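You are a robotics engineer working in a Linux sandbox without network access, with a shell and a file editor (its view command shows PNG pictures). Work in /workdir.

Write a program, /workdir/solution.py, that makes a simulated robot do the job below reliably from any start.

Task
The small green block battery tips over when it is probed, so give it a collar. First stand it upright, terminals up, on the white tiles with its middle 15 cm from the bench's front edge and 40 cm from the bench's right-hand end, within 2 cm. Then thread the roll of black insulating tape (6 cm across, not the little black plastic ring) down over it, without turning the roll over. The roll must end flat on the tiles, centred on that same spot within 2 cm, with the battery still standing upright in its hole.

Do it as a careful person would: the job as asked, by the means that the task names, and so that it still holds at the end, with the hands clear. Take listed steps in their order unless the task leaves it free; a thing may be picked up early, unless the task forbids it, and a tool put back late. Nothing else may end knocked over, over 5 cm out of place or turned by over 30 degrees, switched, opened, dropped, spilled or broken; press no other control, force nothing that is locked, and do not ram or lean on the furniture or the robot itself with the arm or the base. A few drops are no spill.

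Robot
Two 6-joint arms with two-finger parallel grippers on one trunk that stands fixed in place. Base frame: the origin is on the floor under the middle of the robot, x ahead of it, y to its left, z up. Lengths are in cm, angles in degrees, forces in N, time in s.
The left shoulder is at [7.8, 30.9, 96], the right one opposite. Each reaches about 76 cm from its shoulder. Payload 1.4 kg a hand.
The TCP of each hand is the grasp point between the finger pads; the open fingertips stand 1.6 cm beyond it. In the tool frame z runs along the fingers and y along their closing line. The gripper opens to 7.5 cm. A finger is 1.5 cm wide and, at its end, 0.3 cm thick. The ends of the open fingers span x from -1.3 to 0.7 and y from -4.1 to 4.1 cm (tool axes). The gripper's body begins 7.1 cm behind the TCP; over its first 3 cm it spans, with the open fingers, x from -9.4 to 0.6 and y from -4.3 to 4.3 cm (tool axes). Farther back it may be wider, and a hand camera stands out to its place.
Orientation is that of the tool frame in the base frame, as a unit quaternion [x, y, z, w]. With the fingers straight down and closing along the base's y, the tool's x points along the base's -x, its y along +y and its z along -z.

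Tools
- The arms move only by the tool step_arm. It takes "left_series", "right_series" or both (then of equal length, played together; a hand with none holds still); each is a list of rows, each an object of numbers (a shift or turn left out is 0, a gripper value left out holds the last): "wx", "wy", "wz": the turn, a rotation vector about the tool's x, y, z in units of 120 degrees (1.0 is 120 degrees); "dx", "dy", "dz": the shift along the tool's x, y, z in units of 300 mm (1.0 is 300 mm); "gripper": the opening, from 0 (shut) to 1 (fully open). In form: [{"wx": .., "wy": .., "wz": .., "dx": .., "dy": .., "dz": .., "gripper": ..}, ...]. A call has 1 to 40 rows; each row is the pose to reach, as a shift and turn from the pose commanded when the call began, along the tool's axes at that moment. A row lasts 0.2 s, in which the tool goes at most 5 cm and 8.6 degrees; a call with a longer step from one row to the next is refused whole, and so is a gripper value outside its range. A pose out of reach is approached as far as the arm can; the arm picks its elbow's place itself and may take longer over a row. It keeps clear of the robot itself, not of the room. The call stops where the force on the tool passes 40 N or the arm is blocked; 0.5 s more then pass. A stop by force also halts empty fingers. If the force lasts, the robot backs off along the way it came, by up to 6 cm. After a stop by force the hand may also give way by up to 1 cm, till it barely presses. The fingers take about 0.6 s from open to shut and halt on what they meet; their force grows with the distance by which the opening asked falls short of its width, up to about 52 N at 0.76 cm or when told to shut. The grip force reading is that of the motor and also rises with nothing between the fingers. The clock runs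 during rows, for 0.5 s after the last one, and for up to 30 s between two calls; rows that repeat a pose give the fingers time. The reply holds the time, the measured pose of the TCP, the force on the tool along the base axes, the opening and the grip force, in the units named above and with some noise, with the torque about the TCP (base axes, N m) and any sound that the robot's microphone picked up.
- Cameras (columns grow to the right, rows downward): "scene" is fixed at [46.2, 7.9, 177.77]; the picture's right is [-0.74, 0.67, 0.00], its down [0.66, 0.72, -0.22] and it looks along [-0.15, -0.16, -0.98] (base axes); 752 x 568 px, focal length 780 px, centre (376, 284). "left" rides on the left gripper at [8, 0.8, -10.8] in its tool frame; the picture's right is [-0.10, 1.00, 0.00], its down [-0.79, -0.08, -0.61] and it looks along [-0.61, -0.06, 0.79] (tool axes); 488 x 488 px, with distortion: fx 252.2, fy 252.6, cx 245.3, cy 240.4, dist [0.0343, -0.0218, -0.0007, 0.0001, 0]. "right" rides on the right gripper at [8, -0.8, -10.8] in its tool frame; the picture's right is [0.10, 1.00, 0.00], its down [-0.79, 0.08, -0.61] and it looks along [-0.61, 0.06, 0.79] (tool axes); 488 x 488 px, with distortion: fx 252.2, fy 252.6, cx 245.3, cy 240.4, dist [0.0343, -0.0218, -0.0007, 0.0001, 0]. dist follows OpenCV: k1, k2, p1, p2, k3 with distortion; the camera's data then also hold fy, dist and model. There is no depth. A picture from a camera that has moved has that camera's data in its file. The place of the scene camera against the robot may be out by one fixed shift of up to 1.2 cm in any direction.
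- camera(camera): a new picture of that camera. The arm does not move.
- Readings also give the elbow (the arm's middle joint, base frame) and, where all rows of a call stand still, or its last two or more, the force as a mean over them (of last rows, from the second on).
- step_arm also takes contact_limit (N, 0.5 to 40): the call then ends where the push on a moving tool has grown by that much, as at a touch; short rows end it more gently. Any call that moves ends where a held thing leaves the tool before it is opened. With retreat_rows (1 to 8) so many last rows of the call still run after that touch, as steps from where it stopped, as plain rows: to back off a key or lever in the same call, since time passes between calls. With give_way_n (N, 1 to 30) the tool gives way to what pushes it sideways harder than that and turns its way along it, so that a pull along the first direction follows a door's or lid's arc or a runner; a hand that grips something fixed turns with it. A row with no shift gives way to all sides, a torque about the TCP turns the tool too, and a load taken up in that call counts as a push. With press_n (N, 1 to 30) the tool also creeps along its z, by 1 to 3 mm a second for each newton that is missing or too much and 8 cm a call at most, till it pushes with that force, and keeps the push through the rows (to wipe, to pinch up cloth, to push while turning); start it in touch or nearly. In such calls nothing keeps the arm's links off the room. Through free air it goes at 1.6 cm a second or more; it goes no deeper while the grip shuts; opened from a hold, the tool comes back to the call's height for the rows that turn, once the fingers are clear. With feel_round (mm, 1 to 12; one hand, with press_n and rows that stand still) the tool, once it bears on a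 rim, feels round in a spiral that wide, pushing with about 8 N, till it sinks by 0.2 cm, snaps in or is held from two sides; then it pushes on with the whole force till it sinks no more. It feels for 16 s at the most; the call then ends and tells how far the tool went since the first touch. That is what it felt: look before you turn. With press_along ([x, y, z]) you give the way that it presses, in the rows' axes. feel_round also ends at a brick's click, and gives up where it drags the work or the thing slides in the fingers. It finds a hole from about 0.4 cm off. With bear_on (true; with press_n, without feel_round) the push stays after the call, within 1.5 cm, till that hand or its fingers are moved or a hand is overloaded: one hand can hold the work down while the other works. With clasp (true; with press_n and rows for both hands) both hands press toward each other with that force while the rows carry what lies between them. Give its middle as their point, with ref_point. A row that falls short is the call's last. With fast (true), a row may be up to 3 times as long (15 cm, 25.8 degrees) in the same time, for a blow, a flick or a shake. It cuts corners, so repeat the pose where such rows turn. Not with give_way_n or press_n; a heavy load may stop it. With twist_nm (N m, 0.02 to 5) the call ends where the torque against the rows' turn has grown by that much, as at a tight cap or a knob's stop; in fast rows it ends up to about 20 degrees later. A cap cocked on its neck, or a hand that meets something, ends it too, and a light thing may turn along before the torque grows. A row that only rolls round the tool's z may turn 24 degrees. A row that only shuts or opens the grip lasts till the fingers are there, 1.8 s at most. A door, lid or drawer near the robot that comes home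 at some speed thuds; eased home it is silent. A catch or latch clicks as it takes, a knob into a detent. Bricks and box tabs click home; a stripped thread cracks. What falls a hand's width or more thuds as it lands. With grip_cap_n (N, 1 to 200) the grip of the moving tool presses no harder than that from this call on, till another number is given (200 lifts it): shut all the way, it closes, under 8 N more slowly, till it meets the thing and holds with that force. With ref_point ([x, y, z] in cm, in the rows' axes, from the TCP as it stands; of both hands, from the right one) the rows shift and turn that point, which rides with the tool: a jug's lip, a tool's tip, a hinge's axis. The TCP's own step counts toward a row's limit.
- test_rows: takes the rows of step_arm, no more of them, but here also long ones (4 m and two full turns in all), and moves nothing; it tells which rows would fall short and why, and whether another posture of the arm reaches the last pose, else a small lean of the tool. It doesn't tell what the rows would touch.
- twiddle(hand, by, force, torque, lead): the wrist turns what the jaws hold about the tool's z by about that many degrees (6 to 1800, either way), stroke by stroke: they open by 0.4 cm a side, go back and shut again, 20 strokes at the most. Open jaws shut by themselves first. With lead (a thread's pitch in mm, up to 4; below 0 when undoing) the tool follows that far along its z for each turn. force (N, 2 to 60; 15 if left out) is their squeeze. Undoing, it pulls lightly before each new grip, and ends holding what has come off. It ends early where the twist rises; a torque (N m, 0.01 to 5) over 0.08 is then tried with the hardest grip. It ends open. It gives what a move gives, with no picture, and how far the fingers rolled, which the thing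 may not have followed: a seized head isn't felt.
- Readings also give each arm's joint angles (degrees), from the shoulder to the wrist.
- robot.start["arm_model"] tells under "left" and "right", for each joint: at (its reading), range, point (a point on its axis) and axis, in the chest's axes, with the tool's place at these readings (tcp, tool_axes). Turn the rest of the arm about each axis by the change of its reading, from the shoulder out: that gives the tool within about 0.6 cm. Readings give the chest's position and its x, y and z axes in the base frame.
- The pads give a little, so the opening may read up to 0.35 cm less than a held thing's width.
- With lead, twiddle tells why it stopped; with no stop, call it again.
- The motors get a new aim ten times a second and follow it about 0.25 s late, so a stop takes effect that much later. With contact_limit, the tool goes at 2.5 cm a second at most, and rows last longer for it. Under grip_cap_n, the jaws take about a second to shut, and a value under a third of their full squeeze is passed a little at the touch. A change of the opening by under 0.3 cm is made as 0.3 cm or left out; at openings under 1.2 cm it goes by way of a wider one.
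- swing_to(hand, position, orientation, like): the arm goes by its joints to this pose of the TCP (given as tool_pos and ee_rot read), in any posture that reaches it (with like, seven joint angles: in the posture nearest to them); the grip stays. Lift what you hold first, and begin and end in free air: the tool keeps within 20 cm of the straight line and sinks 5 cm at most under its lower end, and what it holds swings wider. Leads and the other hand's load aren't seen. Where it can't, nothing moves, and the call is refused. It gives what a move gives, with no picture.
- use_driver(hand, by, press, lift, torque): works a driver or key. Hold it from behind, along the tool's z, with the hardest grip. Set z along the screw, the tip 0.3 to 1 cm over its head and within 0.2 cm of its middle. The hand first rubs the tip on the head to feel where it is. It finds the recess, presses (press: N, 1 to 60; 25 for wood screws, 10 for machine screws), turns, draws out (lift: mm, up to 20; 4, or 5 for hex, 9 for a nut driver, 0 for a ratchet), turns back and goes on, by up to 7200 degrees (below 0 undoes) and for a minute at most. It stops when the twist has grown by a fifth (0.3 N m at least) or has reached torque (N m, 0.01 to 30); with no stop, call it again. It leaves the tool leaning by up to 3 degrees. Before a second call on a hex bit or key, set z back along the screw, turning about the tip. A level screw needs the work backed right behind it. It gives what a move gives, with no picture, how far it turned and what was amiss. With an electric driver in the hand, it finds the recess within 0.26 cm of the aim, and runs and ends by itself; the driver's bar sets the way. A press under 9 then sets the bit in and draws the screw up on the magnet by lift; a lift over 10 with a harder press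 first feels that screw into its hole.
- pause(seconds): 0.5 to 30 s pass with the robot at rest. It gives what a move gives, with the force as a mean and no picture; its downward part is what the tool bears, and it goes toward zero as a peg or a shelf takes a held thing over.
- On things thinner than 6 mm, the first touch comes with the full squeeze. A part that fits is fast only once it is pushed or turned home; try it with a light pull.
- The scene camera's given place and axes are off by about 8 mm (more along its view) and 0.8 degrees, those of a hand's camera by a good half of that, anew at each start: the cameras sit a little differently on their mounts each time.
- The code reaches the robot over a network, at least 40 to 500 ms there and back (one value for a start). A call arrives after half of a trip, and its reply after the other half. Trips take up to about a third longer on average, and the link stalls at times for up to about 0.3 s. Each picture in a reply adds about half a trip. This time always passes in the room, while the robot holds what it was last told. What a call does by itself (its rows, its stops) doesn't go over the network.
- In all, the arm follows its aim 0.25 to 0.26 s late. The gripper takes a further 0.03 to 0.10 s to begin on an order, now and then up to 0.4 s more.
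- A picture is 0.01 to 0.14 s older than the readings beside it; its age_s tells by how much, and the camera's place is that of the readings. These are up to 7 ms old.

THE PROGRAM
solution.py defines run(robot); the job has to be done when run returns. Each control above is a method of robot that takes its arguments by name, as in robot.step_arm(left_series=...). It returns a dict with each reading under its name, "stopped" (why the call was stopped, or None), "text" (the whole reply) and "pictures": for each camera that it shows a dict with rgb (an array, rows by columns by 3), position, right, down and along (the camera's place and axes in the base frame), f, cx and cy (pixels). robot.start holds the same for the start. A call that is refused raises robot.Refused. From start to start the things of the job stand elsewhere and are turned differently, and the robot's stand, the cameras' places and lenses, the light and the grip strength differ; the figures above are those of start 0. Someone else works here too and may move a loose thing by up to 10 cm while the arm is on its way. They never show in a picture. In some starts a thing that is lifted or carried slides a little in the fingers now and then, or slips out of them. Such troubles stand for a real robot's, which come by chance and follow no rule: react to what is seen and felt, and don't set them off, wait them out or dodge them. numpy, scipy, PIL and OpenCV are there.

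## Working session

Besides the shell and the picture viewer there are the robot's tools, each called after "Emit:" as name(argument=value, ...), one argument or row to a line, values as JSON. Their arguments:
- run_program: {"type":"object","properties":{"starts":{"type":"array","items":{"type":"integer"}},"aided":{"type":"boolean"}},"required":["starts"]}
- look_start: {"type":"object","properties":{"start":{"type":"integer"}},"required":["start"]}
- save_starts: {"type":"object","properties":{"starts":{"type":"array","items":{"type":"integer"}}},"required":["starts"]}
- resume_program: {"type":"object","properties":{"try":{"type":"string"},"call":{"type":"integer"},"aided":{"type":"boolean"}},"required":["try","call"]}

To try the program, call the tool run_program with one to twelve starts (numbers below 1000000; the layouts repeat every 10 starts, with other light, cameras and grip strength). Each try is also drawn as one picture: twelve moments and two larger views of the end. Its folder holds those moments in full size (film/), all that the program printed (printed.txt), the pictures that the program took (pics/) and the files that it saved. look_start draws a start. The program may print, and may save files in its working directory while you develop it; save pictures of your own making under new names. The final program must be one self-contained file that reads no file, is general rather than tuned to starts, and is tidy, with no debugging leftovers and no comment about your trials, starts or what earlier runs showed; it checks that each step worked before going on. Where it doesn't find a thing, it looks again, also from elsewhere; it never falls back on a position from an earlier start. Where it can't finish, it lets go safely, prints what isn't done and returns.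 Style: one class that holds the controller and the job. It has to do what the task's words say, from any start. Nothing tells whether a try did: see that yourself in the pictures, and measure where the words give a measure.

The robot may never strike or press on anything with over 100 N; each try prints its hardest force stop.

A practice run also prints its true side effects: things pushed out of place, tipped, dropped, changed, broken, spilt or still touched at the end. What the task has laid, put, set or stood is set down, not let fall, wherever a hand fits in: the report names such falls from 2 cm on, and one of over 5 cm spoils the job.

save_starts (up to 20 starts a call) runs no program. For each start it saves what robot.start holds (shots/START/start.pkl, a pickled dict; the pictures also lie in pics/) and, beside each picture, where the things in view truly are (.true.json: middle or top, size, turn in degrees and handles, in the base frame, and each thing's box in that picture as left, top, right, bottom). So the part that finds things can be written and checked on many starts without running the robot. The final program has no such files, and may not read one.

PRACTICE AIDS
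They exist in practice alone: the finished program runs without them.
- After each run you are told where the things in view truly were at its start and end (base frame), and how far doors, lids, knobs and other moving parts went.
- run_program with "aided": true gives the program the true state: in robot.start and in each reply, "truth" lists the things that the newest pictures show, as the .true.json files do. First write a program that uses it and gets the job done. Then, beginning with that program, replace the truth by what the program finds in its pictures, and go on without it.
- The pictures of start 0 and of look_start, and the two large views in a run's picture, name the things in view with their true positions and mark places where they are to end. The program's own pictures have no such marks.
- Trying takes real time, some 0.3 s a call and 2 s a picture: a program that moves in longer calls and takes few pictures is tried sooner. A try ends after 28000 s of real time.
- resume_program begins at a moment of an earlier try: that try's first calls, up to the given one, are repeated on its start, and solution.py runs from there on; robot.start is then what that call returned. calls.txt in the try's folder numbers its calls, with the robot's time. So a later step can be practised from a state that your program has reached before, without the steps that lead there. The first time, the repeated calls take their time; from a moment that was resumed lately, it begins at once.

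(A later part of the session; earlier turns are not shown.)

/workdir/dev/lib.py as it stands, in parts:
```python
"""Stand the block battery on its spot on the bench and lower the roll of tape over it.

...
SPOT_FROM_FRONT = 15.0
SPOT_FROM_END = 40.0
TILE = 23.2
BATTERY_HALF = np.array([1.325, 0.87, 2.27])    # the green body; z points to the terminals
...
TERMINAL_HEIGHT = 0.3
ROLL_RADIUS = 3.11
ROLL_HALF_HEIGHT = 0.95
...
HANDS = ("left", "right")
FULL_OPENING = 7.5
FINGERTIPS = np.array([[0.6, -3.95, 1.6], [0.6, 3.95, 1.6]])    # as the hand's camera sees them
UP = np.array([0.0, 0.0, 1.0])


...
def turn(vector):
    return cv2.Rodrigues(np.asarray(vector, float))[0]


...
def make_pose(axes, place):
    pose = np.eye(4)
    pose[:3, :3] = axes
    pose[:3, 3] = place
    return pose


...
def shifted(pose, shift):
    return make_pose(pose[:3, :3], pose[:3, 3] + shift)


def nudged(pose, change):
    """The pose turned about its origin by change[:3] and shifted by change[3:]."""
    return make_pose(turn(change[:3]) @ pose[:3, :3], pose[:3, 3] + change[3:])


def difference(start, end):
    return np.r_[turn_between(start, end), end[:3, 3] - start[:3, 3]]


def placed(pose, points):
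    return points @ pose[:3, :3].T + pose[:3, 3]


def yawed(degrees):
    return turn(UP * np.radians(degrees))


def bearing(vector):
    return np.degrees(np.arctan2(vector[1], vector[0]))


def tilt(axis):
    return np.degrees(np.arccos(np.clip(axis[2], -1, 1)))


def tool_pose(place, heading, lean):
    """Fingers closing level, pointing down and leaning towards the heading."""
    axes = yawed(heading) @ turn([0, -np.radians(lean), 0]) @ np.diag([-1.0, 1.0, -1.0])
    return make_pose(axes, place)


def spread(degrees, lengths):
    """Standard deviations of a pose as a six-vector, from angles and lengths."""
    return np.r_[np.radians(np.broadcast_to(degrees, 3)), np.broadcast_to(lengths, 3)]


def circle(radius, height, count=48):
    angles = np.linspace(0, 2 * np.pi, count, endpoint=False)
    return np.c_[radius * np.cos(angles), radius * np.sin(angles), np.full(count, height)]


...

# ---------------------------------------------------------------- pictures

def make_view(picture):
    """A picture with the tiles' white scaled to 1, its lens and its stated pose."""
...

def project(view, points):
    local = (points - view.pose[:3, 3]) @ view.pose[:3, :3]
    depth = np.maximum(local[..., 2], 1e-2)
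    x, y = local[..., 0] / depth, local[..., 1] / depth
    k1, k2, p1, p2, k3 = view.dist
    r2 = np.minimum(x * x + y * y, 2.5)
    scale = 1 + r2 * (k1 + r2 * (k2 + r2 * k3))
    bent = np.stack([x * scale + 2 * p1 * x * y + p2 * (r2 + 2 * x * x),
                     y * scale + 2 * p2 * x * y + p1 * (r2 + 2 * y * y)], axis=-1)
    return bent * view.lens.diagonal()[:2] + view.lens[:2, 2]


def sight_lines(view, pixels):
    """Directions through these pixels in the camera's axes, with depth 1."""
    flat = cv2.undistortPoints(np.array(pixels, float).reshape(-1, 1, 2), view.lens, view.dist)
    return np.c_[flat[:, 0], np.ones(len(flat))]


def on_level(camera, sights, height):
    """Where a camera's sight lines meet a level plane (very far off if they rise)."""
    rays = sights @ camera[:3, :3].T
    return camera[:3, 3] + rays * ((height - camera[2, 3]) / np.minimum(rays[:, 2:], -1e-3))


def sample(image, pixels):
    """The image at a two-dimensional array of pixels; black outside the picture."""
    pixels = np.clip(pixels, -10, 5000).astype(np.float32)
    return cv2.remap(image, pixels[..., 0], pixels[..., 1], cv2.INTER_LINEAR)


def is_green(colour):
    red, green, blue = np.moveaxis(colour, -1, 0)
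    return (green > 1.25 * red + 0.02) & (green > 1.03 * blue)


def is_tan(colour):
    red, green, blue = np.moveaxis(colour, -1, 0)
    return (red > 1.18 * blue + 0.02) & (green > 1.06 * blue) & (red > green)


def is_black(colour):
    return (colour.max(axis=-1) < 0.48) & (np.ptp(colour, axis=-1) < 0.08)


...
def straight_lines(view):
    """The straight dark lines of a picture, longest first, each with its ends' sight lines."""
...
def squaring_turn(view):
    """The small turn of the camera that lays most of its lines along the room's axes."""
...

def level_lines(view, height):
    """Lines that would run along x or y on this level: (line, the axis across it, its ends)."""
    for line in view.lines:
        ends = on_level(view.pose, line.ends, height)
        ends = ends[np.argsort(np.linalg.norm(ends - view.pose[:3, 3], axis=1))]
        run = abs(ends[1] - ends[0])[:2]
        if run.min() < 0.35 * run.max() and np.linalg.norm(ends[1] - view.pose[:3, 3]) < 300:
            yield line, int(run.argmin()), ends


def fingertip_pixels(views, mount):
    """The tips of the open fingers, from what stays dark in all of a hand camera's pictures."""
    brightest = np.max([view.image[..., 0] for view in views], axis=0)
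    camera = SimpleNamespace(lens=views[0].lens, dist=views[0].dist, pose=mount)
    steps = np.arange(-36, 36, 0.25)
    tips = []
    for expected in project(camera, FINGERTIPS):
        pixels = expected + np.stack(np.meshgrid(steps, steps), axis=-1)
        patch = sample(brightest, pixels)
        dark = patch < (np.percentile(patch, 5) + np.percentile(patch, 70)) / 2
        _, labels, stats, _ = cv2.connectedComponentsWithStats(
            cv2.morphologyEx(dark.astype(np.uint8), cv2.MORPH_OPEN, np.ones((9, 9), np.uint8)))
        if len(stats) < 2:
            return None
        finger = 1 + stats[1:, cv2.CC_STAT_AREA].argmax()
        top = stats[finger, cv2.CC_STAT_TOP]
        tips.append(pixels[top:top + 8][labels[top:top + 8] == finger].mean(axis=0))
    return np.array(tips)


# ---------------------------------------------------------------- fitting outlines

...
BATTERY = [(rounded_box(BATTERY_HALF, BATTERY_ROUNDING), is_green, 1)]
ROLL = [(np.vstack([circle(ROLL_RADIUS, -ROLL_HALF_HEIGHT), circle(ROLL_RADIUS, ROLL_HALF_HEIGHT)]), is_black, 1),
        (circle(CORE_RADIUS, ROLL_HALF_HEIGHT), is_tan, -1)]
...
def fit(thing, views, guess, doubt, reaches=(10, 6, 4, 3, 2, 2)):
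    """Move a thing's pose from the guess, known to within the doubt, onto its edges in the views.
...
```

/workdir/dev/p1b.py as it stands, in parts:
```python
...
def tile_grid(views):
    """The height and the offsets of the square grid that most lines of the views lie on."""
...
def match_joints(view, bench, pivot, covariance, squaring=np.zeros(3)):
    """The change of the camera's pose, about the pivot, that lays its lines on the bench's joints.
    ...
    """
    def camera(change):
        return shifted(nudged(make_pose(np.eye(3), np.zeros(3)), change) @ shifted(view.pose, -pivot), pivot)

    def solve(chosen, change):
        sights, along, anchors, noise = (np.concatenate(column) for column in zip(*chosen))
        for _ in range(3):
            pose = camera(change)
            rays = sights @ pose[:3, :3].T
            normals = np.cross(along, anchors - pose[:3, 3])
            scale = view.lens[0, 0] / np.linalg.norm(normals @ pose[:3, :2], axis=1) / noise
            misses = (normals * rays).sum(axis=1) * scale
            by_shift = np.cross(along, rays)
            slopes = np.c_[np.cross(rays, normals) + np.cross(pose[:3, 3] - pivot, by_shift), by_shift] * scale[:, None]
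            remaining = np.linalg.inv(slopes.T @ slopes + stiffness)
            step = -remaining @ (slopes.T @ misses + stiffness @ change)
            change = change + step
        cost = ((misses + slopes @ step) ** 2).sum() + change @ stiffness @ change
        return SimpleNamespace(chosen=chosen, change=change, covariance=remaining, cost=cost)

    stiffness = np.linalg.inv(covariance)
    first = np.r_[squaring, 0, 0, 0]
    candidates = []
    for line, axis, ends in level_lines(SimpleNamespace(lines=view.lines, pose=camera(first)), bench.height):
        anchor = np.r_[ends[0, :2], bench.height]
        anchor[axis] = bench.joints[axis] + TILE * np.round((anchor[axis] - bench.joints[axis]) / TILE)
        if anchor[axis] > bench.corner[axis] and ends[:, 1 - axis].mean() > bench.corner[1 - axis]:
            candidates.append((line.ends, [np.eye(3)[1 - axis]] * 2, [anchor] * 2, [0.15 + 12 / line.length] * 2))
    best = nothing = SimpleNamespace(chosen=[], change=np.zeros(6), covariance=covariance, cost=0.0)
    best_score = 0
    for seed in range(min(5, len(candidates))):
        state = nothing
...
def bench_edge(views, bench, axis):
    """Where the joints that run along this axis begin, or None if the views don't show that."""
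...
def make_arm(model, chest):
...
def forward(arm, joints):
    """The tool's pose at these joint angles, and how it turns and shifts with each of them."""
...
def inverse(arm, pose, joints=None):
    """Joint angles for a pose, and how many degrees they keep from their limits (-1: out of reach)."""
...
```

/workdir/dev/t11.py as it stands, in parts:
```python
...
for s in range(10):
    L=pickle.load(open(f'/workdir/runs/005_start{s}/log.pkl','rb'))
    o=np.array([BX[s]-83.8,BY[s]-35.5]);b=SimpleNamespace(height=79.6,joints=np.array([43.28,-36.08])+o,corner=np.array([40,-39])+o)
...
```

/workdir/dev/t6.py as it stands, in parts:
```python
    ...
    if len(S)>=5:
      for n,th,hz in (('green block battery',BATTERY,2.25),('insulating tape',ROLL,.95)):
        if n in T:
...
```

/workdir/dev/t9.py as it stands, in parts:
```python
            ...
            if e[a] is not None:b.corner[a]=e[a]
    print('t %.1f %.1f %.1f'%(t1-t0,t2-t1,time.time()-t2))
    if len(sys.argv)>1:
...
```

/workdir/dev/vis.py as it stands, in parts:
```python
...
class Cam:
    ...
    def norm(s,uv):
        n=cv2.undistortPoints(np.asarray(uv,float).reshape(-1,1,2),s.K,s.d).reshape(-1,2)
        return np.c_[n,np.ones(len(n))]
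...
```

```bash
cd /workdir/dev; python - <<'E'
s=open('p1.py').read()
a=s.index('def level_lines');b=s.index('def fingertip_pixels')
s=s[:a]+'''def level_lines(view, height):
    """Lines that could be joints on this level: (line, the axis across it, its ends, the near one first).

    A joint looks the darker the wider it is in the picture; those of the floor are fainter, cables darker.
    """
    for line in view.lines:
        ends = on_level(view.pose, line.ends, height)
        ends = ends[np.argsort(np.linalg.norm(ends - view.pose[:3, 3], axis=1))]
        run = abs(ends[1] - ends[0])[:2]
        if run.min() > 0.35 * run.max() or np.linalg.norm(ends[1] - view.pose[:3, 3]) > 300:
            continue
        middle = on_level(view.pose, line.ends.mean(axis=0, keepdims=True), height)
        across, along = project(view, middle + np.eye(3)[np.argsort(run)]) - project(view, middle)
        scale = abs(np.linalg.det([across, along])) / (np.linalg.norm(along) + 1e-9)
        if min(0.02 * scale, 0.18) < line.strength < 0.06 * scale + 0.08:
            yield line, int(run.argmin()), ends


'''+s[b:]
s=s.replace('''def difference(start, end):''','''def pivoted(pose, pivot, change):
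    """The pose turned about a pivot by change[:3] and shifted by change[3:]."""
    return shifted(make_pose(turn(change[:3]), change[3:]) @ shifted(pose, -pivot), pivot)


def difference(start, end):''')
s=s.replace('''def placed(pose, points):''','''def in_steps(start, goals, length, degrees):
    """Poses along straight lines through the goals, no farther apart than this."""
    poses = []
    for goal in goals:
        change = difference(start, goal)
        count = 1 + int(max(np.linalg.norm(change[3:]) / length, np.degrees(np.linalg.norm(change[:3])) / degrees))
        poses += [nudged(start, change * step / count) for step in range(1, count + 1)]
        start = goal
    return poses


def apart(one, other):
    """The level distance between two places."""
    return np.linalg.norm(one[:2] - other[:2])


def placed(pose, points):''')
s=s.replace('''UP = np.array([0.0, 0.0, 1.0])
''','''FINGER_END = np.array([[0.7, 0, 1.6], [-0.8, 0, 1.6], [-1.3, 0, 0.6]])
PAD = np.array([0.0, 0.0, 0.9])
GRIP_FORCE = 30.0
CARRY_HEIGHT = 1.4
HOVER_HEIGHT = 9.5    # of the fingertips
UP = np.array([0.0, 0.0, 1.0])

# By how many degrees each joint trails its command through friction, going up and going down.
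JOINT_LAG = np.array([[0.2, 0.75, 0.5, 0.4, 0.25, 0.25], [-0.2, -1.0, -0.5, -0.4, -0.25, -0.25]])

# Which hand looks at which place in front of the robot, in the order in which they are tried.
LOOKOUTS = [("left", (47, 22)), ("right", (40, -34)), ("right", (47, -10)), ("left", (42, 2)),
            ("right", (33, -48)), ("right", (56, -22)), ("left", (56, 14)), ("left", (40, 44))]
''')
open('p1.py','w').write(s)
s=open('p1b.py').read()
s=s.replace('''    def camera(change):
        return shifted(nudged(make_pose(np.eye(3), np.zeros(3)), change) @ shifted(view.pose, -pivot), pivot)

''','')
s=s.replace('pose = camera(change)','pose = pivoted(view.pose, pivot, change)')
s=s.replace('''    for line, axis, ends in level_lines(SimpleNamespace(lines=view.lines, pose=camera(first)), bench.height):''','''    for line, axis, ends in level_lines(seen_from(view, pivoted(view.pose, pivot, first)), bench.height):''')
open('p1b.py','w').write(s)
s=open('p1.py').read()
s=s.replace('''def project(view, points):''','''def seen_from(view, pose):
    return SimpleNamespace(**{**vars(view), "pose": pose})


def project(view, points):''')
a=s.index('def fingertip_pixels');b=s.index('# ---------------------------------------------------------------- fitting')
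s=s[:a]+'''def true_mount(views, mount):
    """A hand camera's place on its tool, from the open fingertips, which stay dark in all its pictures."""
    brightest = np.max([view.image[..., 0] for view in views], axis=0)
    steps = np.arange(-36, 36, 0.25)
    equations, values = [0.1 * np.eye(3)], [0.1 * mount[:3, 3]]
    for tip, expected in zip(FINGERTIPS, project(seen_from(views[0], mount), FINGERTIPS)):
        pixels = expected + np.stack(np.meshgrid(steps, steps), axis=-1)
        patch = sample(brightest, pixels)
        dark = patch < (np.percentile(patch, 5) + np.percentile(patch, 70)) / 2
        _, labels, stats, _ = cv2.connectedComponentsWithStats(
            cv2.morphologyEx(dark.astype(np.uint8), cv2.MORPH_OPEN, np.ones((9, 9), np.uint8)))
        if len(stats) < 2:
            return None
        finger = 1 + stats[1:, cv2.CC_STAT_AREA].argmax()
        rows = slice(stats[finger, cv2.CC_STAT_TOP], stats[finger, cv2.CC_STAT_TOP] + 8)
        ray = mount[:3, :3] @ sight_lines(views[0], pixels[rows][labels[rows] == finger].mean(axis=0))[0]
        equations.append(np.eye(3) - np.outer(ray, ray) / (ray @ ray))
        values.append(equations[-1] @ tip)
    place, misfit = np.linalg.lstsq(np.vstack(equations), np.concatenate(values), rcond=None)[:2]
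    return make_pose(mount[:3, :3], place) if misfit[0] < 0.17 ** 2 else None


'''+s[b:]
open('p1.py','w').write(s)
E
cat > p1c.py <<'E'


def read_pose(reply, name):
    return make_pose(Rotation.from_quat(reply[f"{name}_ee_rot"]).as_matrix(), reply[f"{name}_tool_pos"])


def make_hand(start, name):
    """All that is known of one arm. Its readings are off by `error`: see error_slopes."""
    read = read_pose(start, name)
    mount = np.linalg.inv(read) @ make_view(start["pictures"][name]).stated
    return SimpleNamespace(name=name, arm=make_arm(start["arm_model"][name], start["chest position"]),
                           stated_mount=mount, mount=mount, read=read, pose=read, commanded=read,
                           joints=None, gap=FULL_OPENING, lag=np.radians(JOINT_LAG), parked=False,
                           error=np.zeros(12), covariance=None, last_seen=None, held=None, load=None)


def error_slopes(arm, joints):
    """How the tool's pose depends on offsets of the joints, a turn in the tool's axes and a shift."""
    pose, slopes = forward(arm, joints)
    return np.c_[slopes, make_pose(pose[:3, :3], 0)[[0, 1, 2, 3, 3, 3], :3], np.eye(6)[:, 3:]]


def hand_balls(gap):
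    """Balls that enclose fingers, gripper and camera: x, y, z in the tool's axes, and radius."""
    side = np.array([[-0.1, gap / 2 + 0.1, 1.0, 0.7], [-0.5, gap / 2 + 0.4, -0.5, 1.0], [-1.2, gap / 2 + 1, -2.5, 1.5],
                     [-2.0, gap / 2 + 1.8, -5.2, 2.2], [-1.5, 2.5, -8.8, 2.5], [-7.8, 2.8, -8.7, 2.2],
                     [8.0, 0.6, -11.3, 3.0], [0.0, 0.0, -15.0, 4.5]])
    return np.vstack([side, side * [1, -1, 1, 1]])


def clearance(pose, balls, posts):
    """The least distance between balls that ride with a pose and posts (x, y, top, radius)."""
    places = placed(pose, balls[:, :3])
    posts = posts[np.linalg.norm(posts[:, :2] - pose[:2, 3], axis=1) < 22]
    aside = np.linalg.norm(places[:, None, :2] - posts[:, :2], axis=2) - posts[:, 3]
    above = places[:, 2:] - posts[:, 2]
    return np.min(np.hypot(np.maximum(aside, 0), np.maximum(above, 0)) - balls[:, 3:], initial=10)


# ---------------------------------------------------------------- battery and roll

def solid(thing):
    return thing.parts[0][0]


def upper_axis(pose):
    """The one of a thing's own axes that points most nearly up."""
    index = abs(pose[2, :3]).argmax()
    return np.eye(3)[index] * np.sign(pose[2, index])


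def rested(thing, pose, height):
    """The nearest pose in which the thing lies flat on this level."""
    axis = pose[:3, :3] @ upper_axis(pose)
    level = make_pose(turn(np.cross(axis, UP) / np.sinc(tilt(axis) / 180)) @ pose[:3, :3], pose[:3, 3])
    return shifted(level, UP * (height - placed(level, solid(thing))[:, 2].min()))


def posts_of(thing):
    top = placed(thing.pose, solid(thing))[:, 2].max() + TERMINAL_HEIGHT
    if thing.parts is ROLL:
        return np.array([[*thing.pose[:2, 3], top, ROLL_RADIUS]])
    return np.array([[*place[:2], top, 1.6] for place in placed(thing.pose, np.outer([-1.3, 0, 1.3], UP))])


def silhouette(view, thing, pose):
    mask = np.zeros(view.image.shape[:2], np.uint8)
    hull = cv2.convexHull(np.clip(project(view, placed(pose, solid(thing))), -2000, 2000).astype(np.int32))
    return cv2.fillConvexPoly(mask, hull, 1)


def colour_patches(view, thing):
    """Sight lines to the patches of a picture that have the thing's telling colour."""
    colours = cv2.GaussianBlur(view.image, (0, 0), 0.7)
    mask = is_green(colours)
    if thing.parts is ROLL:
        near_black = cv2.dilate(is_black(colours).astype(np.uint8), np.ones((7, 7), np.uint8)) > 0
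        mask = is_tan(colours) & near_black
    mask = cv2.morphologyEx(mask.astype(np.uint8), cv2.MORPH_CLOSE, np.ones((5, 5), np.uint8))
    stats = cv2.connectedComponentsWithStats(mask)[2][1:]
    stats = stats[stats[:, cv2.CC_STAT_AREA] > 25]
    if len(stats) == 0:
        return np.zeros((0, 3)), np.zeros(0)
    return sight_lines(view, stats[:, :2] + stats[:, 2:4] / 2), stats[:, 2:4].max(axis=1) / view.lens[0, 0]


def terminal_evidence(views, pose):
    """Positive if the views show the terminals at the battery's +z end, negative if at the other."""
    evidence = 0.0
    for view, end in itertools.product(views, (1, -1)):
        facing = end * pose[:3, 2] @ (view.pose[:3, 3] - pose[:3, 3]) / np.linalg.norm(view.pose[:3, 3] - pose[:3, 3])
        if facing > 0.25:
            points = np.vstack([circle(0.22, end * (BATTERY_HALF[2] + 0.2), 8) + [x, 0, 0] for x in (-0.64, 0.64)])
            colours = sample(view.image, project(view, placed(pose, points))[None])
            if not is_black(colours).mean() > 0.7:
                evidence += end * facing * (0.5 - is_green(colours).mean())
    return evidence
E
cat > p2.py <<'E'


# ---------------------------------------------------------------- the job

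class CollarJob:
    """Looks, does the next step that is due and looks again, until the battery has its collar.

    A step that doesn't go as planned raises RuntimeError; the hand then lets go
    safely, and the job goes on from what the cameras show.
    """

    def __init__(self, robot):
        self.robot = robot
        self.hands = {name: make_hand(robot.start, name) for name in HANDS}
        self.battery = SimpleNamespace(name="battery", parts=BATTERY, pose=None, last=None)
        self.roll = SimpleNamespace(name="roll of tape", parts=ROLL, pose=None, last=None)
        self.bench = self.spot = self.cells = self.clutter = None
        self.take_reading(robot.start)

    def run(self):
        setbacks = (RuntimeError, self.robot.Refused)
        done = False
        for _ in range(16):
            try:
                self.let_go()
                if self.spot is None:
                    self.find_bench()
                self.find_things()
                done = self.is_collared()
                if done:
                    break
                self.next_step()
            except setbacks as setback:
                print(f"Setback: {setback}.")
        try:
            self.let_go()
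            for hand in self.hands.values():
                self.park(hand)
        except setbacks as setback:
            print(f"Not done: the hands are not back at rest, as {setback}.")
        if done:
            print("Done: the battery stands on its spot, with the roll flat around it.")
        elif self.is_on_spot():
            print("Not done: the battery stands on its spot, but the roll is not around it.")
        else:
            print("Not done: the battery is not known to stand on its spot, and it has no collar.")

    # ------------------------------------------------------------ the steps

    def is_resting(self, thing):
        return (thing.pose is not None and tilt(thing.pose[:3, :3] @ upper_axis(thing.pose)) < 4
                and placed(thing.pose, solid(thing))[:, 2].min() < self.bench.height + 0.3)

    def is_on_spot(self):
        battery = self.battery
        return self.is_resting(battery) and battery.pose[2, 2] > 0.9 and apart(battery.pose[:3, 3], self.spot) < 1.4

    def is_collared(self):
        return (self.is_on_spot() and self.is_resting(self.roll) and apart(self.roll.pose[:3, 3], self.spot) < 1.8
                and apart(self.roll.pose[:3, 3], self.battery.pose[:3, 3]) < 0.8)

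    def next_step(self):
        battery, roll = self.battery, self.roll
        if self.is_on_spot():
            options = [(roll, UP, [battery.pose[:3, 3]], True), (roll, UP, self.free_places(roll), False)]
        else:
            aside = (roll, UP, self.free_places(roll), False)
            options = [(battery, UP, self.free_places(battery), False),
                       (battery, upper_axis(battery.pose), self.free_places(battery), False), aside]
            if battery.pose[2, 2] > 0.7:
                options.insert(0, (battery, UP, [self.roomy_spot()], False))
            if apart(roll.pose[:3, 3], self.spot) < 6.5 or apart(roll.pose[:3, 3], battery.pose[:3, 3]) < 3:
                options.insert(0, aside)
        for thing, up, places, threading in options:
            plan = self.plan(thing, up, places, threading)
            if plan:
                self.pick(plan.hand, thing, plan.grip)
                if threading:
                    self.thread(plan.hand)
                else:
                    self.put(plan.hand, up, plan.place)
                return
        battery.pose = roll.pose = None
        raise RuntimeError("there is no safe way to take hold of the things as they lie")

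    def pick(self, hand, thing, grip):
        """Come down round the thing, shut the fingers and lift it a little."""
        self.make_way(hand)
        planned = thing.pose
        tips = placed(grip, FINGER_END)[:, 2].min()
        self.swing(hand, shifted(grip, UP * (self.bench.height + HOVER_HEIGHT - tips)))
        over = posts_of(thing)[0, 2] + 0.8 - tips
        for height in (over, 0, 0):
            self.look(hand)
            if thing.pose is None or np.any(abs(difference(planned, thing.pose)) > spread(12, 1.2)):
                raise RuntimeError(f"the {thing.name} is no longer as it was")
            goal = shifted(thing.pose @ np.linalg.inv(planned) @ grip, UP * height)
            if height == over:
                self.set_gap(hand, self.opening(thing, np.linalg.inv(grip) @ planned))
            self.settle(hand, goal, 0.15)
        load = np.linalg.inv(hand.pose) @ thing.pose
        load[1, 3] = 0
        width = np.ptp(placed(load, solid(thing))[:, 1])
        self.set_gap(hand, 0, grip_cap_n=GRIP_FORCE)
        thing.last, thing.pose = thing.pose[:3, 3], None
        if abs(hand.gap - width + 0.15) > 0.55:
            raise RuntimeError(f"the fingers did not close on the {thing.name} as they should")
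        hand.held, hand.load = thing, load
        self.glide(hand, [shifted(hand.pose, UP * CARRY_HEIGHT)], 0.5)
        self.look(hand)

    def put(self, hand, up, place):
        """Carry what the hand holds to a place and set it down with this one of its axes up."""
        placing = self.best_placing(hand, up, place)
        self.carry(hand, self.placing_pose(hand.held, hand.load, up, place, placing.heading, placing.slant))
        for height in (0.7, -0.12):
            self.look(hand)
            goal = self.placing_pose(hand.held, hand.load, up, place, placing.heading, placing.slant)
            self.settle(hand, shifted(goal, UP * height), 0.2, touching=height < 0)
        self.release(hand)

    def thread(self, hand):
        """Bring the roll over the battery, and lower it by stages, centring it anew at each."""
        def goal_at(height):
            foot = placed(self.battery.pose, -BATTERY_HALF * UP)
            return shifted(self.placing_pose(self.roll, hand.load, UP, foot, heading, 0), UP * height)

        def look():
            self.look(hand)
            if not self.is_on_spot():
                raise RuntimeError("the battery no longer stands on its spot")

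        if not self.is_on_spot():
            raise RuntimeError("the battery no longer stands on its spot")
        heading = self.best_placing(hand, UP, self.battery.pose[:3, 3], threading=True).heading
        top = 2 * BATTERY_HALF[2]
        self.carry(hand, goal_at(top + 1.3))
        look()
        for height in (top + 1.0, top + 0.35, top - 0.7, top - 2.0, 1.2):
            for _ in range(4):
                self.settle(hand, goal_at(height), 0.06, pace=0.3)
                look()
                if apart(hand.pose[:3, 3], goal_at(height)[:3, 3]) < (0.08 if height > top else 0.14):
                    break
        self.settle(hand, goal_at(-0.12), 0.2, pace=0.3, touching=True)
        self.release(hand)

    def release(self, hand):
        """Make sure that the load is down, open the fingers, rise and look at the result."""
        for _ in range(3):
            self.look(hand)
            height = placed(hand.pose @ hand.load, solid(hand.held))[:, 2].min() - self.bench.height
            if height < 0.15:
                break
            self.settle(hand, shifted(hand.pose, -UP * (height + 0.12)), 0.2, pace=0.3, touching=True)
        thing = hand.held
        opening = self.opening(thing, hand.load)
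        thing.pose = rested(thing, hand.pose @ hand.load, self.bench.height)
        hand.held = None
        self.set_gap(hand, hand.gap + 0.5, opening)
        self.rise(hand)
        self.look(hand, must_see=[thing])

    def let_go(self):
        """Set down whatever a hand still holds, and bring low hands up."""
        for hand in self.hands.values():
            if hand.held:
                thing = hand.held
                up = upper_axis(hand.pose @ hand.load)
                self.put(hand, up, self.free_places(thing, near=hand.pose[:3, 3])[0])
            if self.spot is not None and hand.pose[2, 3] < self.bench.height + HOVER_HEIGHT - 1:
                self.set_gap(hand, min(hand.gap + 0.5, FULL_OPENING), FULL_OPENING)
                self.rise(hand)
                self.look(hand)

    # ------------------------------------------------------------ planning

    def posts(self, *left_out):
        """What stands on the bench, as posts (x, y, top, radius)."""
        cells = self.cells[::2, ::2][self.clutter[::2, ::2]]
        posts = [np.c_[cells[:, :2], np.full((len(cells), 2), [self.bench.height + 1.2, 0.3])]]
        return np.vstack(posts + [posts_of(thing) for thing in (self.battery, self.roll)
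                                  if thing.pose is not None and not any(thing is other for other in left_out)])

    def room_at(self, place, posts):
        return np.min(np.linalg.norm(posts[:, :2] - place[:2], axis=1) - posts[:, 3], initial=20)

    def roomy_spot(self):
        """The spot, or a place within its tolerance if something lies where the roll is to go."""
        posts = self.posts(self.battery, self.roll)
        places = self.spot + np.vstack([np.zeros(3), circle(0.5, 0, 8), circle(1.0, 0, 12)])
        return max(places, key=lambda place: min(self.room_at(place, posts), ROLL_RADIUS + 0.8)
                   - 0.2 * apart(place, self.spot))

    def free_places(self, thing, near=None):
        """Clear places off the spot: near a given one, or else where both hands reach well."""
        posts = self.posts(thing)
        near = np.array([self.bench.corner[0] + 6, 0]) if near is None else near
        places = [np.array([self.bench.corner[0] + x, y, self.bench.height])
                  for x in range(6, 22, 2) for y in range(-24, 25, 2)]
        keep_off = 10 if thing is self.roll else 0
        return sorted(places, key=lambda place: apart(place, near) - 8 * min(self.room_at(place, posts), 6.5)
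                      - 8 * min(apart(place, self.spot), keep_off))[:1]

    def opening(self, thing, load):
        return min(np.ptp(placed(load, solid(thing))[:, 1]) + 2.6, FULL_OPENING)

    def grips(self, thing):
        """Poses of the tool round the thing, with their heading."""
        level = rested(thing, thing.pose, self.bench.height)
        centre, tips, leans = level[:3, 3], 0.35, (5, 12, 20, 28, 36, 44)
        if thing is self.roll:
            headings = range(-135, 136, 15)
        elif level[2, 2] > 0.7:
            headings, tips = bearing(level[:3, 0]) + np.array([0, 90, 180, 270]), 1.6
        else:
            headings, leans = bearing(level[:3, 2]) + np.array([0, 180]), (-38, -30, 5, 20, 36, 44, 50)
            centre = placed(level, 0.6 * UP)
        for heading, lean in itertools.product(headings, leans):
            pose = tool_pose(np.zeros(3), heading, lean)
            place = np.r_[(centre - placed(pose, PAD))[:2], self.bench.height + tips - placed(pose, FINGER_END)[:, 2].min()]
            yield thing.pose @ np.linalg.inv(level) @ shifted(pose, place), (heading + 180) % 360 - 180

    def placing_pose(self, thing, load, up, place, heading, slant):
        """The tool's pose that has its load on the bench at this place, with this one of its axes up."""
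        axis = load[:3, :3] @ up
        side = np.eye(3)[1] - axis[1] * axis
        side /= np.linalg.norm(side)
        pose = make_pose(yawed(heading) @ turn([0, np.radians(slant), 0]) @ [np.cross(side, axis), side, axis], 0)
        lowest = placed(pose @ load, solid(thing))[:, 2].min()
        return shifted(pose, np.r_[place[:2] - (pose @ load)[:2, 3], self.bench.height - lowest])

    def rating(self, hand, pose, gap, posts):
        """How well a hand can take up a pose at the bench and rise from it; None if it can't."""
        balls = hand_balls(gap)
        over_bench = min((placed(pose, balls[:, :3])[:, 2] - balls[:, 3])[balls[:, 2] < -2]) - self.bench.height
        tips = placed(pose, FINGER_END)[:, 2].min() - self.bench.height
        room = min(clearance(pose, balls, posts), over_bench + 0.3)
        if room < 0.2 or tips < 0.1:
            return None
        correction = np.linalg.inv(hand.pose) @ hand.read
        joints, ease = None, 90
        for height in (0, HOVER_HEIGHT - tips):
            joints, margin = inverse(hand.arm, shifted(pose, UP * height) @ correction, joints)
            ease = min(ease, margin + (3 if height and margin > 0 else 0))
            if ease < 4:
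                return None
        lean = 180 - tilt(pose[:3, 2])
        return min(room, 2) + min(ease, 20) / 10 - abs(lean - 20) / 25 - (np.degrees(joints[4]) - 90) ** 2 / 4000

    def placings(self, hand, thing, load, up, place, threading, known):
        """The ways in which a hand can set a load down at a place; `known` keeps their ratings."""
        posts = self.posts(thing, self.battery) if threading else self.posts(thing)
        slants = (0,) if thing is self.roll else (0, -10, 10)
        for heading, slant in itertools.product(range(-135, 136, 15), slants):
            pose = self.placing_pose(thing, load, up, place, heading, slant)
            key = (hand.name, *pose.round(1).ravel())
            if key not in known:
                known[key] = self.rating(hand, pose, self.opening(thing, load), posts)
            if known[key] is not None:
                yield SimpleNamespace(heading=heading, slant=slant, rating=known[key] - abs(slant) / 5)

    def best_placing(self, hand, up, place, threading=False):
        heading = bearing(hand.pose[:3, 1] @ yawed(90))
        placings = [placing for placing in self.placings(hand, hand.held, hand.load, up, place, threading, {})
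                    if abs(placing.heading - heading) < 165]
        if not placings:
            raise RuntimeError(f"the {hand.held.name} can't be set down there as it is held")
        return max(placings, key=lambda placing: placing.rating - abs(placing.heading - heading) / 300)

    def plan(self, thing, up, places, threading):
        """The best hand, grip and place for moving a thing, or None."""
        plans, known = [], {}
        posts = self.posts(thing)
        for hand, (grip, heading) in itertools.product(self.hands.values(), self.grips(thing)):
            load = np.linalg.inv(grip) @ thing.pose
            rating = self.rating(hand, grip, self.opening(thing, load), posts)
            for place in places if rating is not None else []:
                for placing in self.placings(hand, thing, load, up, place, threading, known):
                    if abs(placing.heading - heading) < 150:
                        plans.append(SimpleNamespace(hand=hand, grip=grip, place=place, rating=rating + placing.rating
                                                     - abs(placing.heading - heading) / 300))
        return max(plans, key=lambda plan: plan.rating, default=None)

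    # ------------------------------------------------------------ seeing

    def photograph(self, hand, picture=None):
        view = make_view(picture or self.robot.camera(camera=hand.name)["pictures"][hand.name])
        self.set_read(hand, view.stated @ np.linalg.inv(hand.stated_mount))
        view.hand, view.read, view.joints = hand, hand.read, hand.joints
        view.lines = straight_lines(view)
        return view

    def locate(self, view):
        """Match a view to the joints, and correct what is known of its arm's errors by that."""
        hand = view.hand
        if hand.covariance is None:
            hand.error = np.zeros(12)
            hand.covariance = np.diag(np.r_[np.radians([0.7, 0.7, 0.7, 2, 2, 2]), spread(1.5, 0.5)] ** 2)
        else:
            moved = np.degrees(abs(view.joints - hand.last_seen).max())
            hand.covariance[6:, 6:] += np.diag(spread(0.08 + 0.008 * moved, 0.03 + 0.004 * moved) ** 2)
        hand.last_seen = view.joints
        slopes = error_slopes(hand.arm, view.joints)
        tool = nudged(view.read, slopes @ hand.error)
        view.pose = tool @ hand.mount
        before = slopes @ hand.covariance @ slopes.T
        change, after, count = match_joints(view, self.bench, tool[:3, 3], before)
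        if count < 4:
            slack = np.diag(spread(2, 0.6) ** 2)
            retry = match_joints(view, self.bench, tool[:3, 3], before + slack, squaring_turn(view))
            if retry[2] >= max(4, count + 2):
                change, after, count = retry
                hand.covariance[6:, 6:] += slack
                before = before + slack
        gain = hand.covariance @ slopes.T @ np.linalg.inv(before)
        hand.error = hand.error + gain @ difference(view.read, nudged(tool, change)) - gain @ slopes @ hand.error
        hand.covariance = hand.covariance - gain @ (before - after) @ gain.T
        view.pose, view.joint_count = nudged(tool, change) @ hand.mount, count
        self.set_read(hand, hand.read)

    def find_bench(self):
        """Look round until the bench's front edge and right-hand end are seen, then find the things."""
        views = [self.photograph(hand, picture) for hand in self.hands.values()
                 for picture in [self.robot.start["pictures"][hand.name] if hand.joints_at_start else None]]
        for count, (name, place) in enumerate(LOOKOUTS):
            self.look_out(self.hands[name], place)
            views.insert(0, self.photograph(self.hands[name]))
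            if count >= 2 and self.measure_bench(views):
                break
        else:
            raise RuntimeError("the corner of the bench is not to be seen")
        self.spot = np.r_[self.bench.corner + [SPOT_FROM_FRONT, SPOT_FROM_END], self.bench.height]
        x, y = np.meshgrid(np.arange(0.5, 32, 0.25), np.arange(0.5, 90, 0.25))
        self.cells = np.stack([x, y, 0 * x], axis=-1) + np.r_[self.bench.corner, self.bench.height]
        self.clutter = np.zeros(x.shape, bool)
        views = [view for view in views if view.joint_count >= 3]
        for thing in (self.battery, self.roll):
            self.search(thing, views)
        for view in reversed(views):
            self.map_clutter(view)

    def measure_bench(self, views):
        for hand in self.hands.values():
            mount = true_mount([view for view in views if view.hand is hand], hand.stated_mount)
            if mount is None:
                return False
            hand.mount = mount
        for view in views:
            view.pose = view.read @ view.hand.mount
            view.pose = pivoted(view.pose, view.read[:3, 3], np.r_[squaring_turn(view), 0, 0, 0])
        self.bench = tile_grid(views)
        for axis in (0, 1, 0, 1):
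            for hand in self.hands.values():
                hand.covariance = None
            for view in views:
                self.locate(view)
            edge = bench_edge([view for view in views if view.joint_count >= 3], self.bench, axis)
            if edge is None:
                return False
            self.bench.corner[axis] = edge
        return True

    def find_things(self):
        """Look for a thing whose place is not known: where it last was, then from the lookouts."""
        for thing in (self.battery, self.roll):
            lookouts = LOOKOUTS if thing.last is None else sorted(
                LOOKOUTS + [(name, thing.last[:2]) for name in HANDS],
                key=lambda lookout: apart(np.array(lookout[1]), thing.last)
                + 0.1 * apart(self.hands[lookout[0]].arm.points[0], thing.last))
            views = []
            for name, place in lookouts:
                if thing.pose is None and self.look_out(self.hands[name], place):
                    views = [self.look(self.hands[name])] + views[:2]
                    if thing.pose is None and len(views) > 1:
                        self.search(thing, views)
            if thing.pose is None:
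                raise RuntimeError(f"the {thing.name} is not to be seen")

    def look(self, hand, must_see=()):
        """Take a picture with a hand, and bring up to date all that it shows."""
        view = self.photograph(hand)
        self.locate(view)
        if hand.held:
            self.measure_load(hand, view)
        for thing in (self.battery, self.roll):
            if thing.pose is not None:
                self.watch(thing, view, any(thing is other for other in must_see))
            if thing.pose is None and thing is not hand.held:
                self.search(thing, [view])
        self.map_clutter(view)
        return view

    def free_sight(self, view):
        """The pixels of a view that neither the hand nor its load covers."""
        hand = view.hand
        mask = np.ones(view.image.shape[:2], np.uint8)
        camera = seen_from(view, hand.mount)
        for side in (-1, 1):
            finger = np.array([[0.7, hand.gap / 2 - 0.4, 2.0], [0.7, hand.gap / 2 + 0.9, 2.0],
                               [0.7, hand.gap / 2 + 5, -5.5], [0.7, 9, -9], [0.7, hand.gap / 2 - 0.4, -9]])
            cv2.fillPoly(mask, [project(camera, finger * [1, side, 1]).astype(np.int32)], 0)
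        mask[int(project(camera, np.array([0.7, 0, -4]))[1]):] = 0
        if hand.held:
            mask[cv2.dilate(silhouette(camera, hand.held, hand.load), np.ones((15, 15), np.uint8)) > 0] = 0
        return mask.astype(np.float32)

    def fit_resting(self, thing, views, guess, reaches=(10, 6, 4, 3, 2, 2)):
        yaw = 0.01 if thing is self.roll else 20
        return fit(thing.parts, views, rested(thing, guess, self.bench.height),
                   spread([0.3, 0.3, yaw], [1, 1, 0.04]), reaches)

    def watch(self, thing, view, must_see):
        """Refine a thing's pose from a view, or forget it if the view shows that it has gone."""
        if self.is_resting(thing):
            result = self.fit_resting(thing, [view], thing.pose)
        else:
            result = fit(thing.parts, [view], thing.pose, spread(4, 0.4))
        if result.support > 0.25 and result.conflict < 0.08:
            thing.pose = result.pose
        elif must_see or result.conflict > 0.25:
            thing.last, thing.pose = thing.pose[:3, 3], None

    def search(self, thing, views):
        """Try the thing's outline, in each way that it can lie, on all patches of its colour."""
        if thing is self.roll:
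            attitudes, level, sizes = [np.eye(3)], 2 * ROLL_HALF_HEIGHT, (2.5, 7.5)
        else:
            ways = [np.eye(3), turn([np.pi / 2, 0, 0]), turn([0, np.pi / 2, 0])]
            attitudes = [yawed(yaw) @ way for way in ways for yaw in (0, 45, 90, 135)]
            level, sizes = 1.8, (1.5, 8.5)
        results, tried = [], []
        for view in views:
            sights, angles = colour_patches(view, thing)
            places = on_level(view.pose, sights, self.bench.height + level)
            for sight, angle, place in zip(sights, angles, places):
                size = angle * (place - view.pose[:3, 3]) @ view.pose[:3, 2]
                inside = place[:2] - self.bench.corner
                if (not (sizes[0] < size < sizes[1] and -1 < inside[0] < 33 and -1 < inside[1] < 100)
                        or any(apart(place, other) < 1 for other in tried)):
                    continue
                tried.append(place)
                showing = [other for other in views if other is view
                           or sample(self.free_sight(other), project(other, place[None, None]))[0, 0] > 0.5]
                for axes in attitudes:
                    guess = rested(thing, make_pose(axes, place), self.bench.height)
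                    if thing is self.battery:
                        guess[:3, 3] = on_level(view.pose, sight[None], guess[2, 3])[0]
                    results.append(self.fit_resting(thing, showing, guess))
                    results[-1].views = showing
        best = max(results, key=lambda result: result.merit, default=None)
        if best and best.merit > 0.4:
            thing.pose = best.pose
            if thing is self.battery and terminal_evidence(best.views, best.pose) < 0:
                thing.pose = best.pose @ np.diag([1.0, -1, -1, 1])

    def measure_load(self, hand, view):
        """Find anew how the load sits between the fingers, where it may have slid."""
        camera = seen_from(view, hand.mount)
        doubt = spread([1, 4, 1], [0.4, 0.1, 0.4])
        result = fit(hand.held.parts, [camera], hand.load, doubt, (6, 4, 3, 2, 2))
        if result.support < 0.3 or result.conflict > 0.05:
            down = -hand.pose[2, :3]
            slides = [np.r_[0, np.radians(pitch), 0, drop * down]
                      for pitch in (-24, -12, 0, 12, 24) for drop in (0, 0.6, 1.2)]
            result = max([result] + [fit(hand.held.parts, [camera], nudged(hand.load, slide), doubt)
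                                     for slide in slides], key=lambda result: result.merit)
        if result.merit > 0.15:
            hand.load = result.pose

    def map_clutter(self, view):
        """Note where the view shows something other than tiles, battery and roll."""
        free = self.free_sight(view)
        for thing in (self.battery, self.roll):
            if thing.pose is not None:
                free[cv2.dilate(silhouette(view, thing, thing.pose), np.ones((15, 15), np.uint8)) > 0] = 0
        pixels = project(view, self.cells)
        offsets = self.cells - view.pose[:3, 3]
        seen = ((sample(free, pixels) > 0.99) & (offsets @ view.pose[:3, 2] > 3)
                & (np.linalg.norm(offsets, axis=-1) < -2.2 * offsets[..., 2]))
        dark = (sample(view.image, pixels).min(axis=-1) < 0.38) & seen
        dark = cv2.morphologyEx(dark.astype(np.uint8), cv2.MORPH_OPEN, np.ones((3, 3), np.uint8)) > 0
        self.clutter = np.where(seen, dark, self.clutter)

    # ------------------------------------------------------------ moving

    def set_read(self, hand, read):
        hand.read = read
        hand.joints = inverse(hand.arm, read, hand.joints)[0]
        hand.pose = nudged(read, error_slopes(hand.arm, hand.joints) @ hand.error)

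    def take_reading(self, reply):
        for name, hand in self.hands.items():
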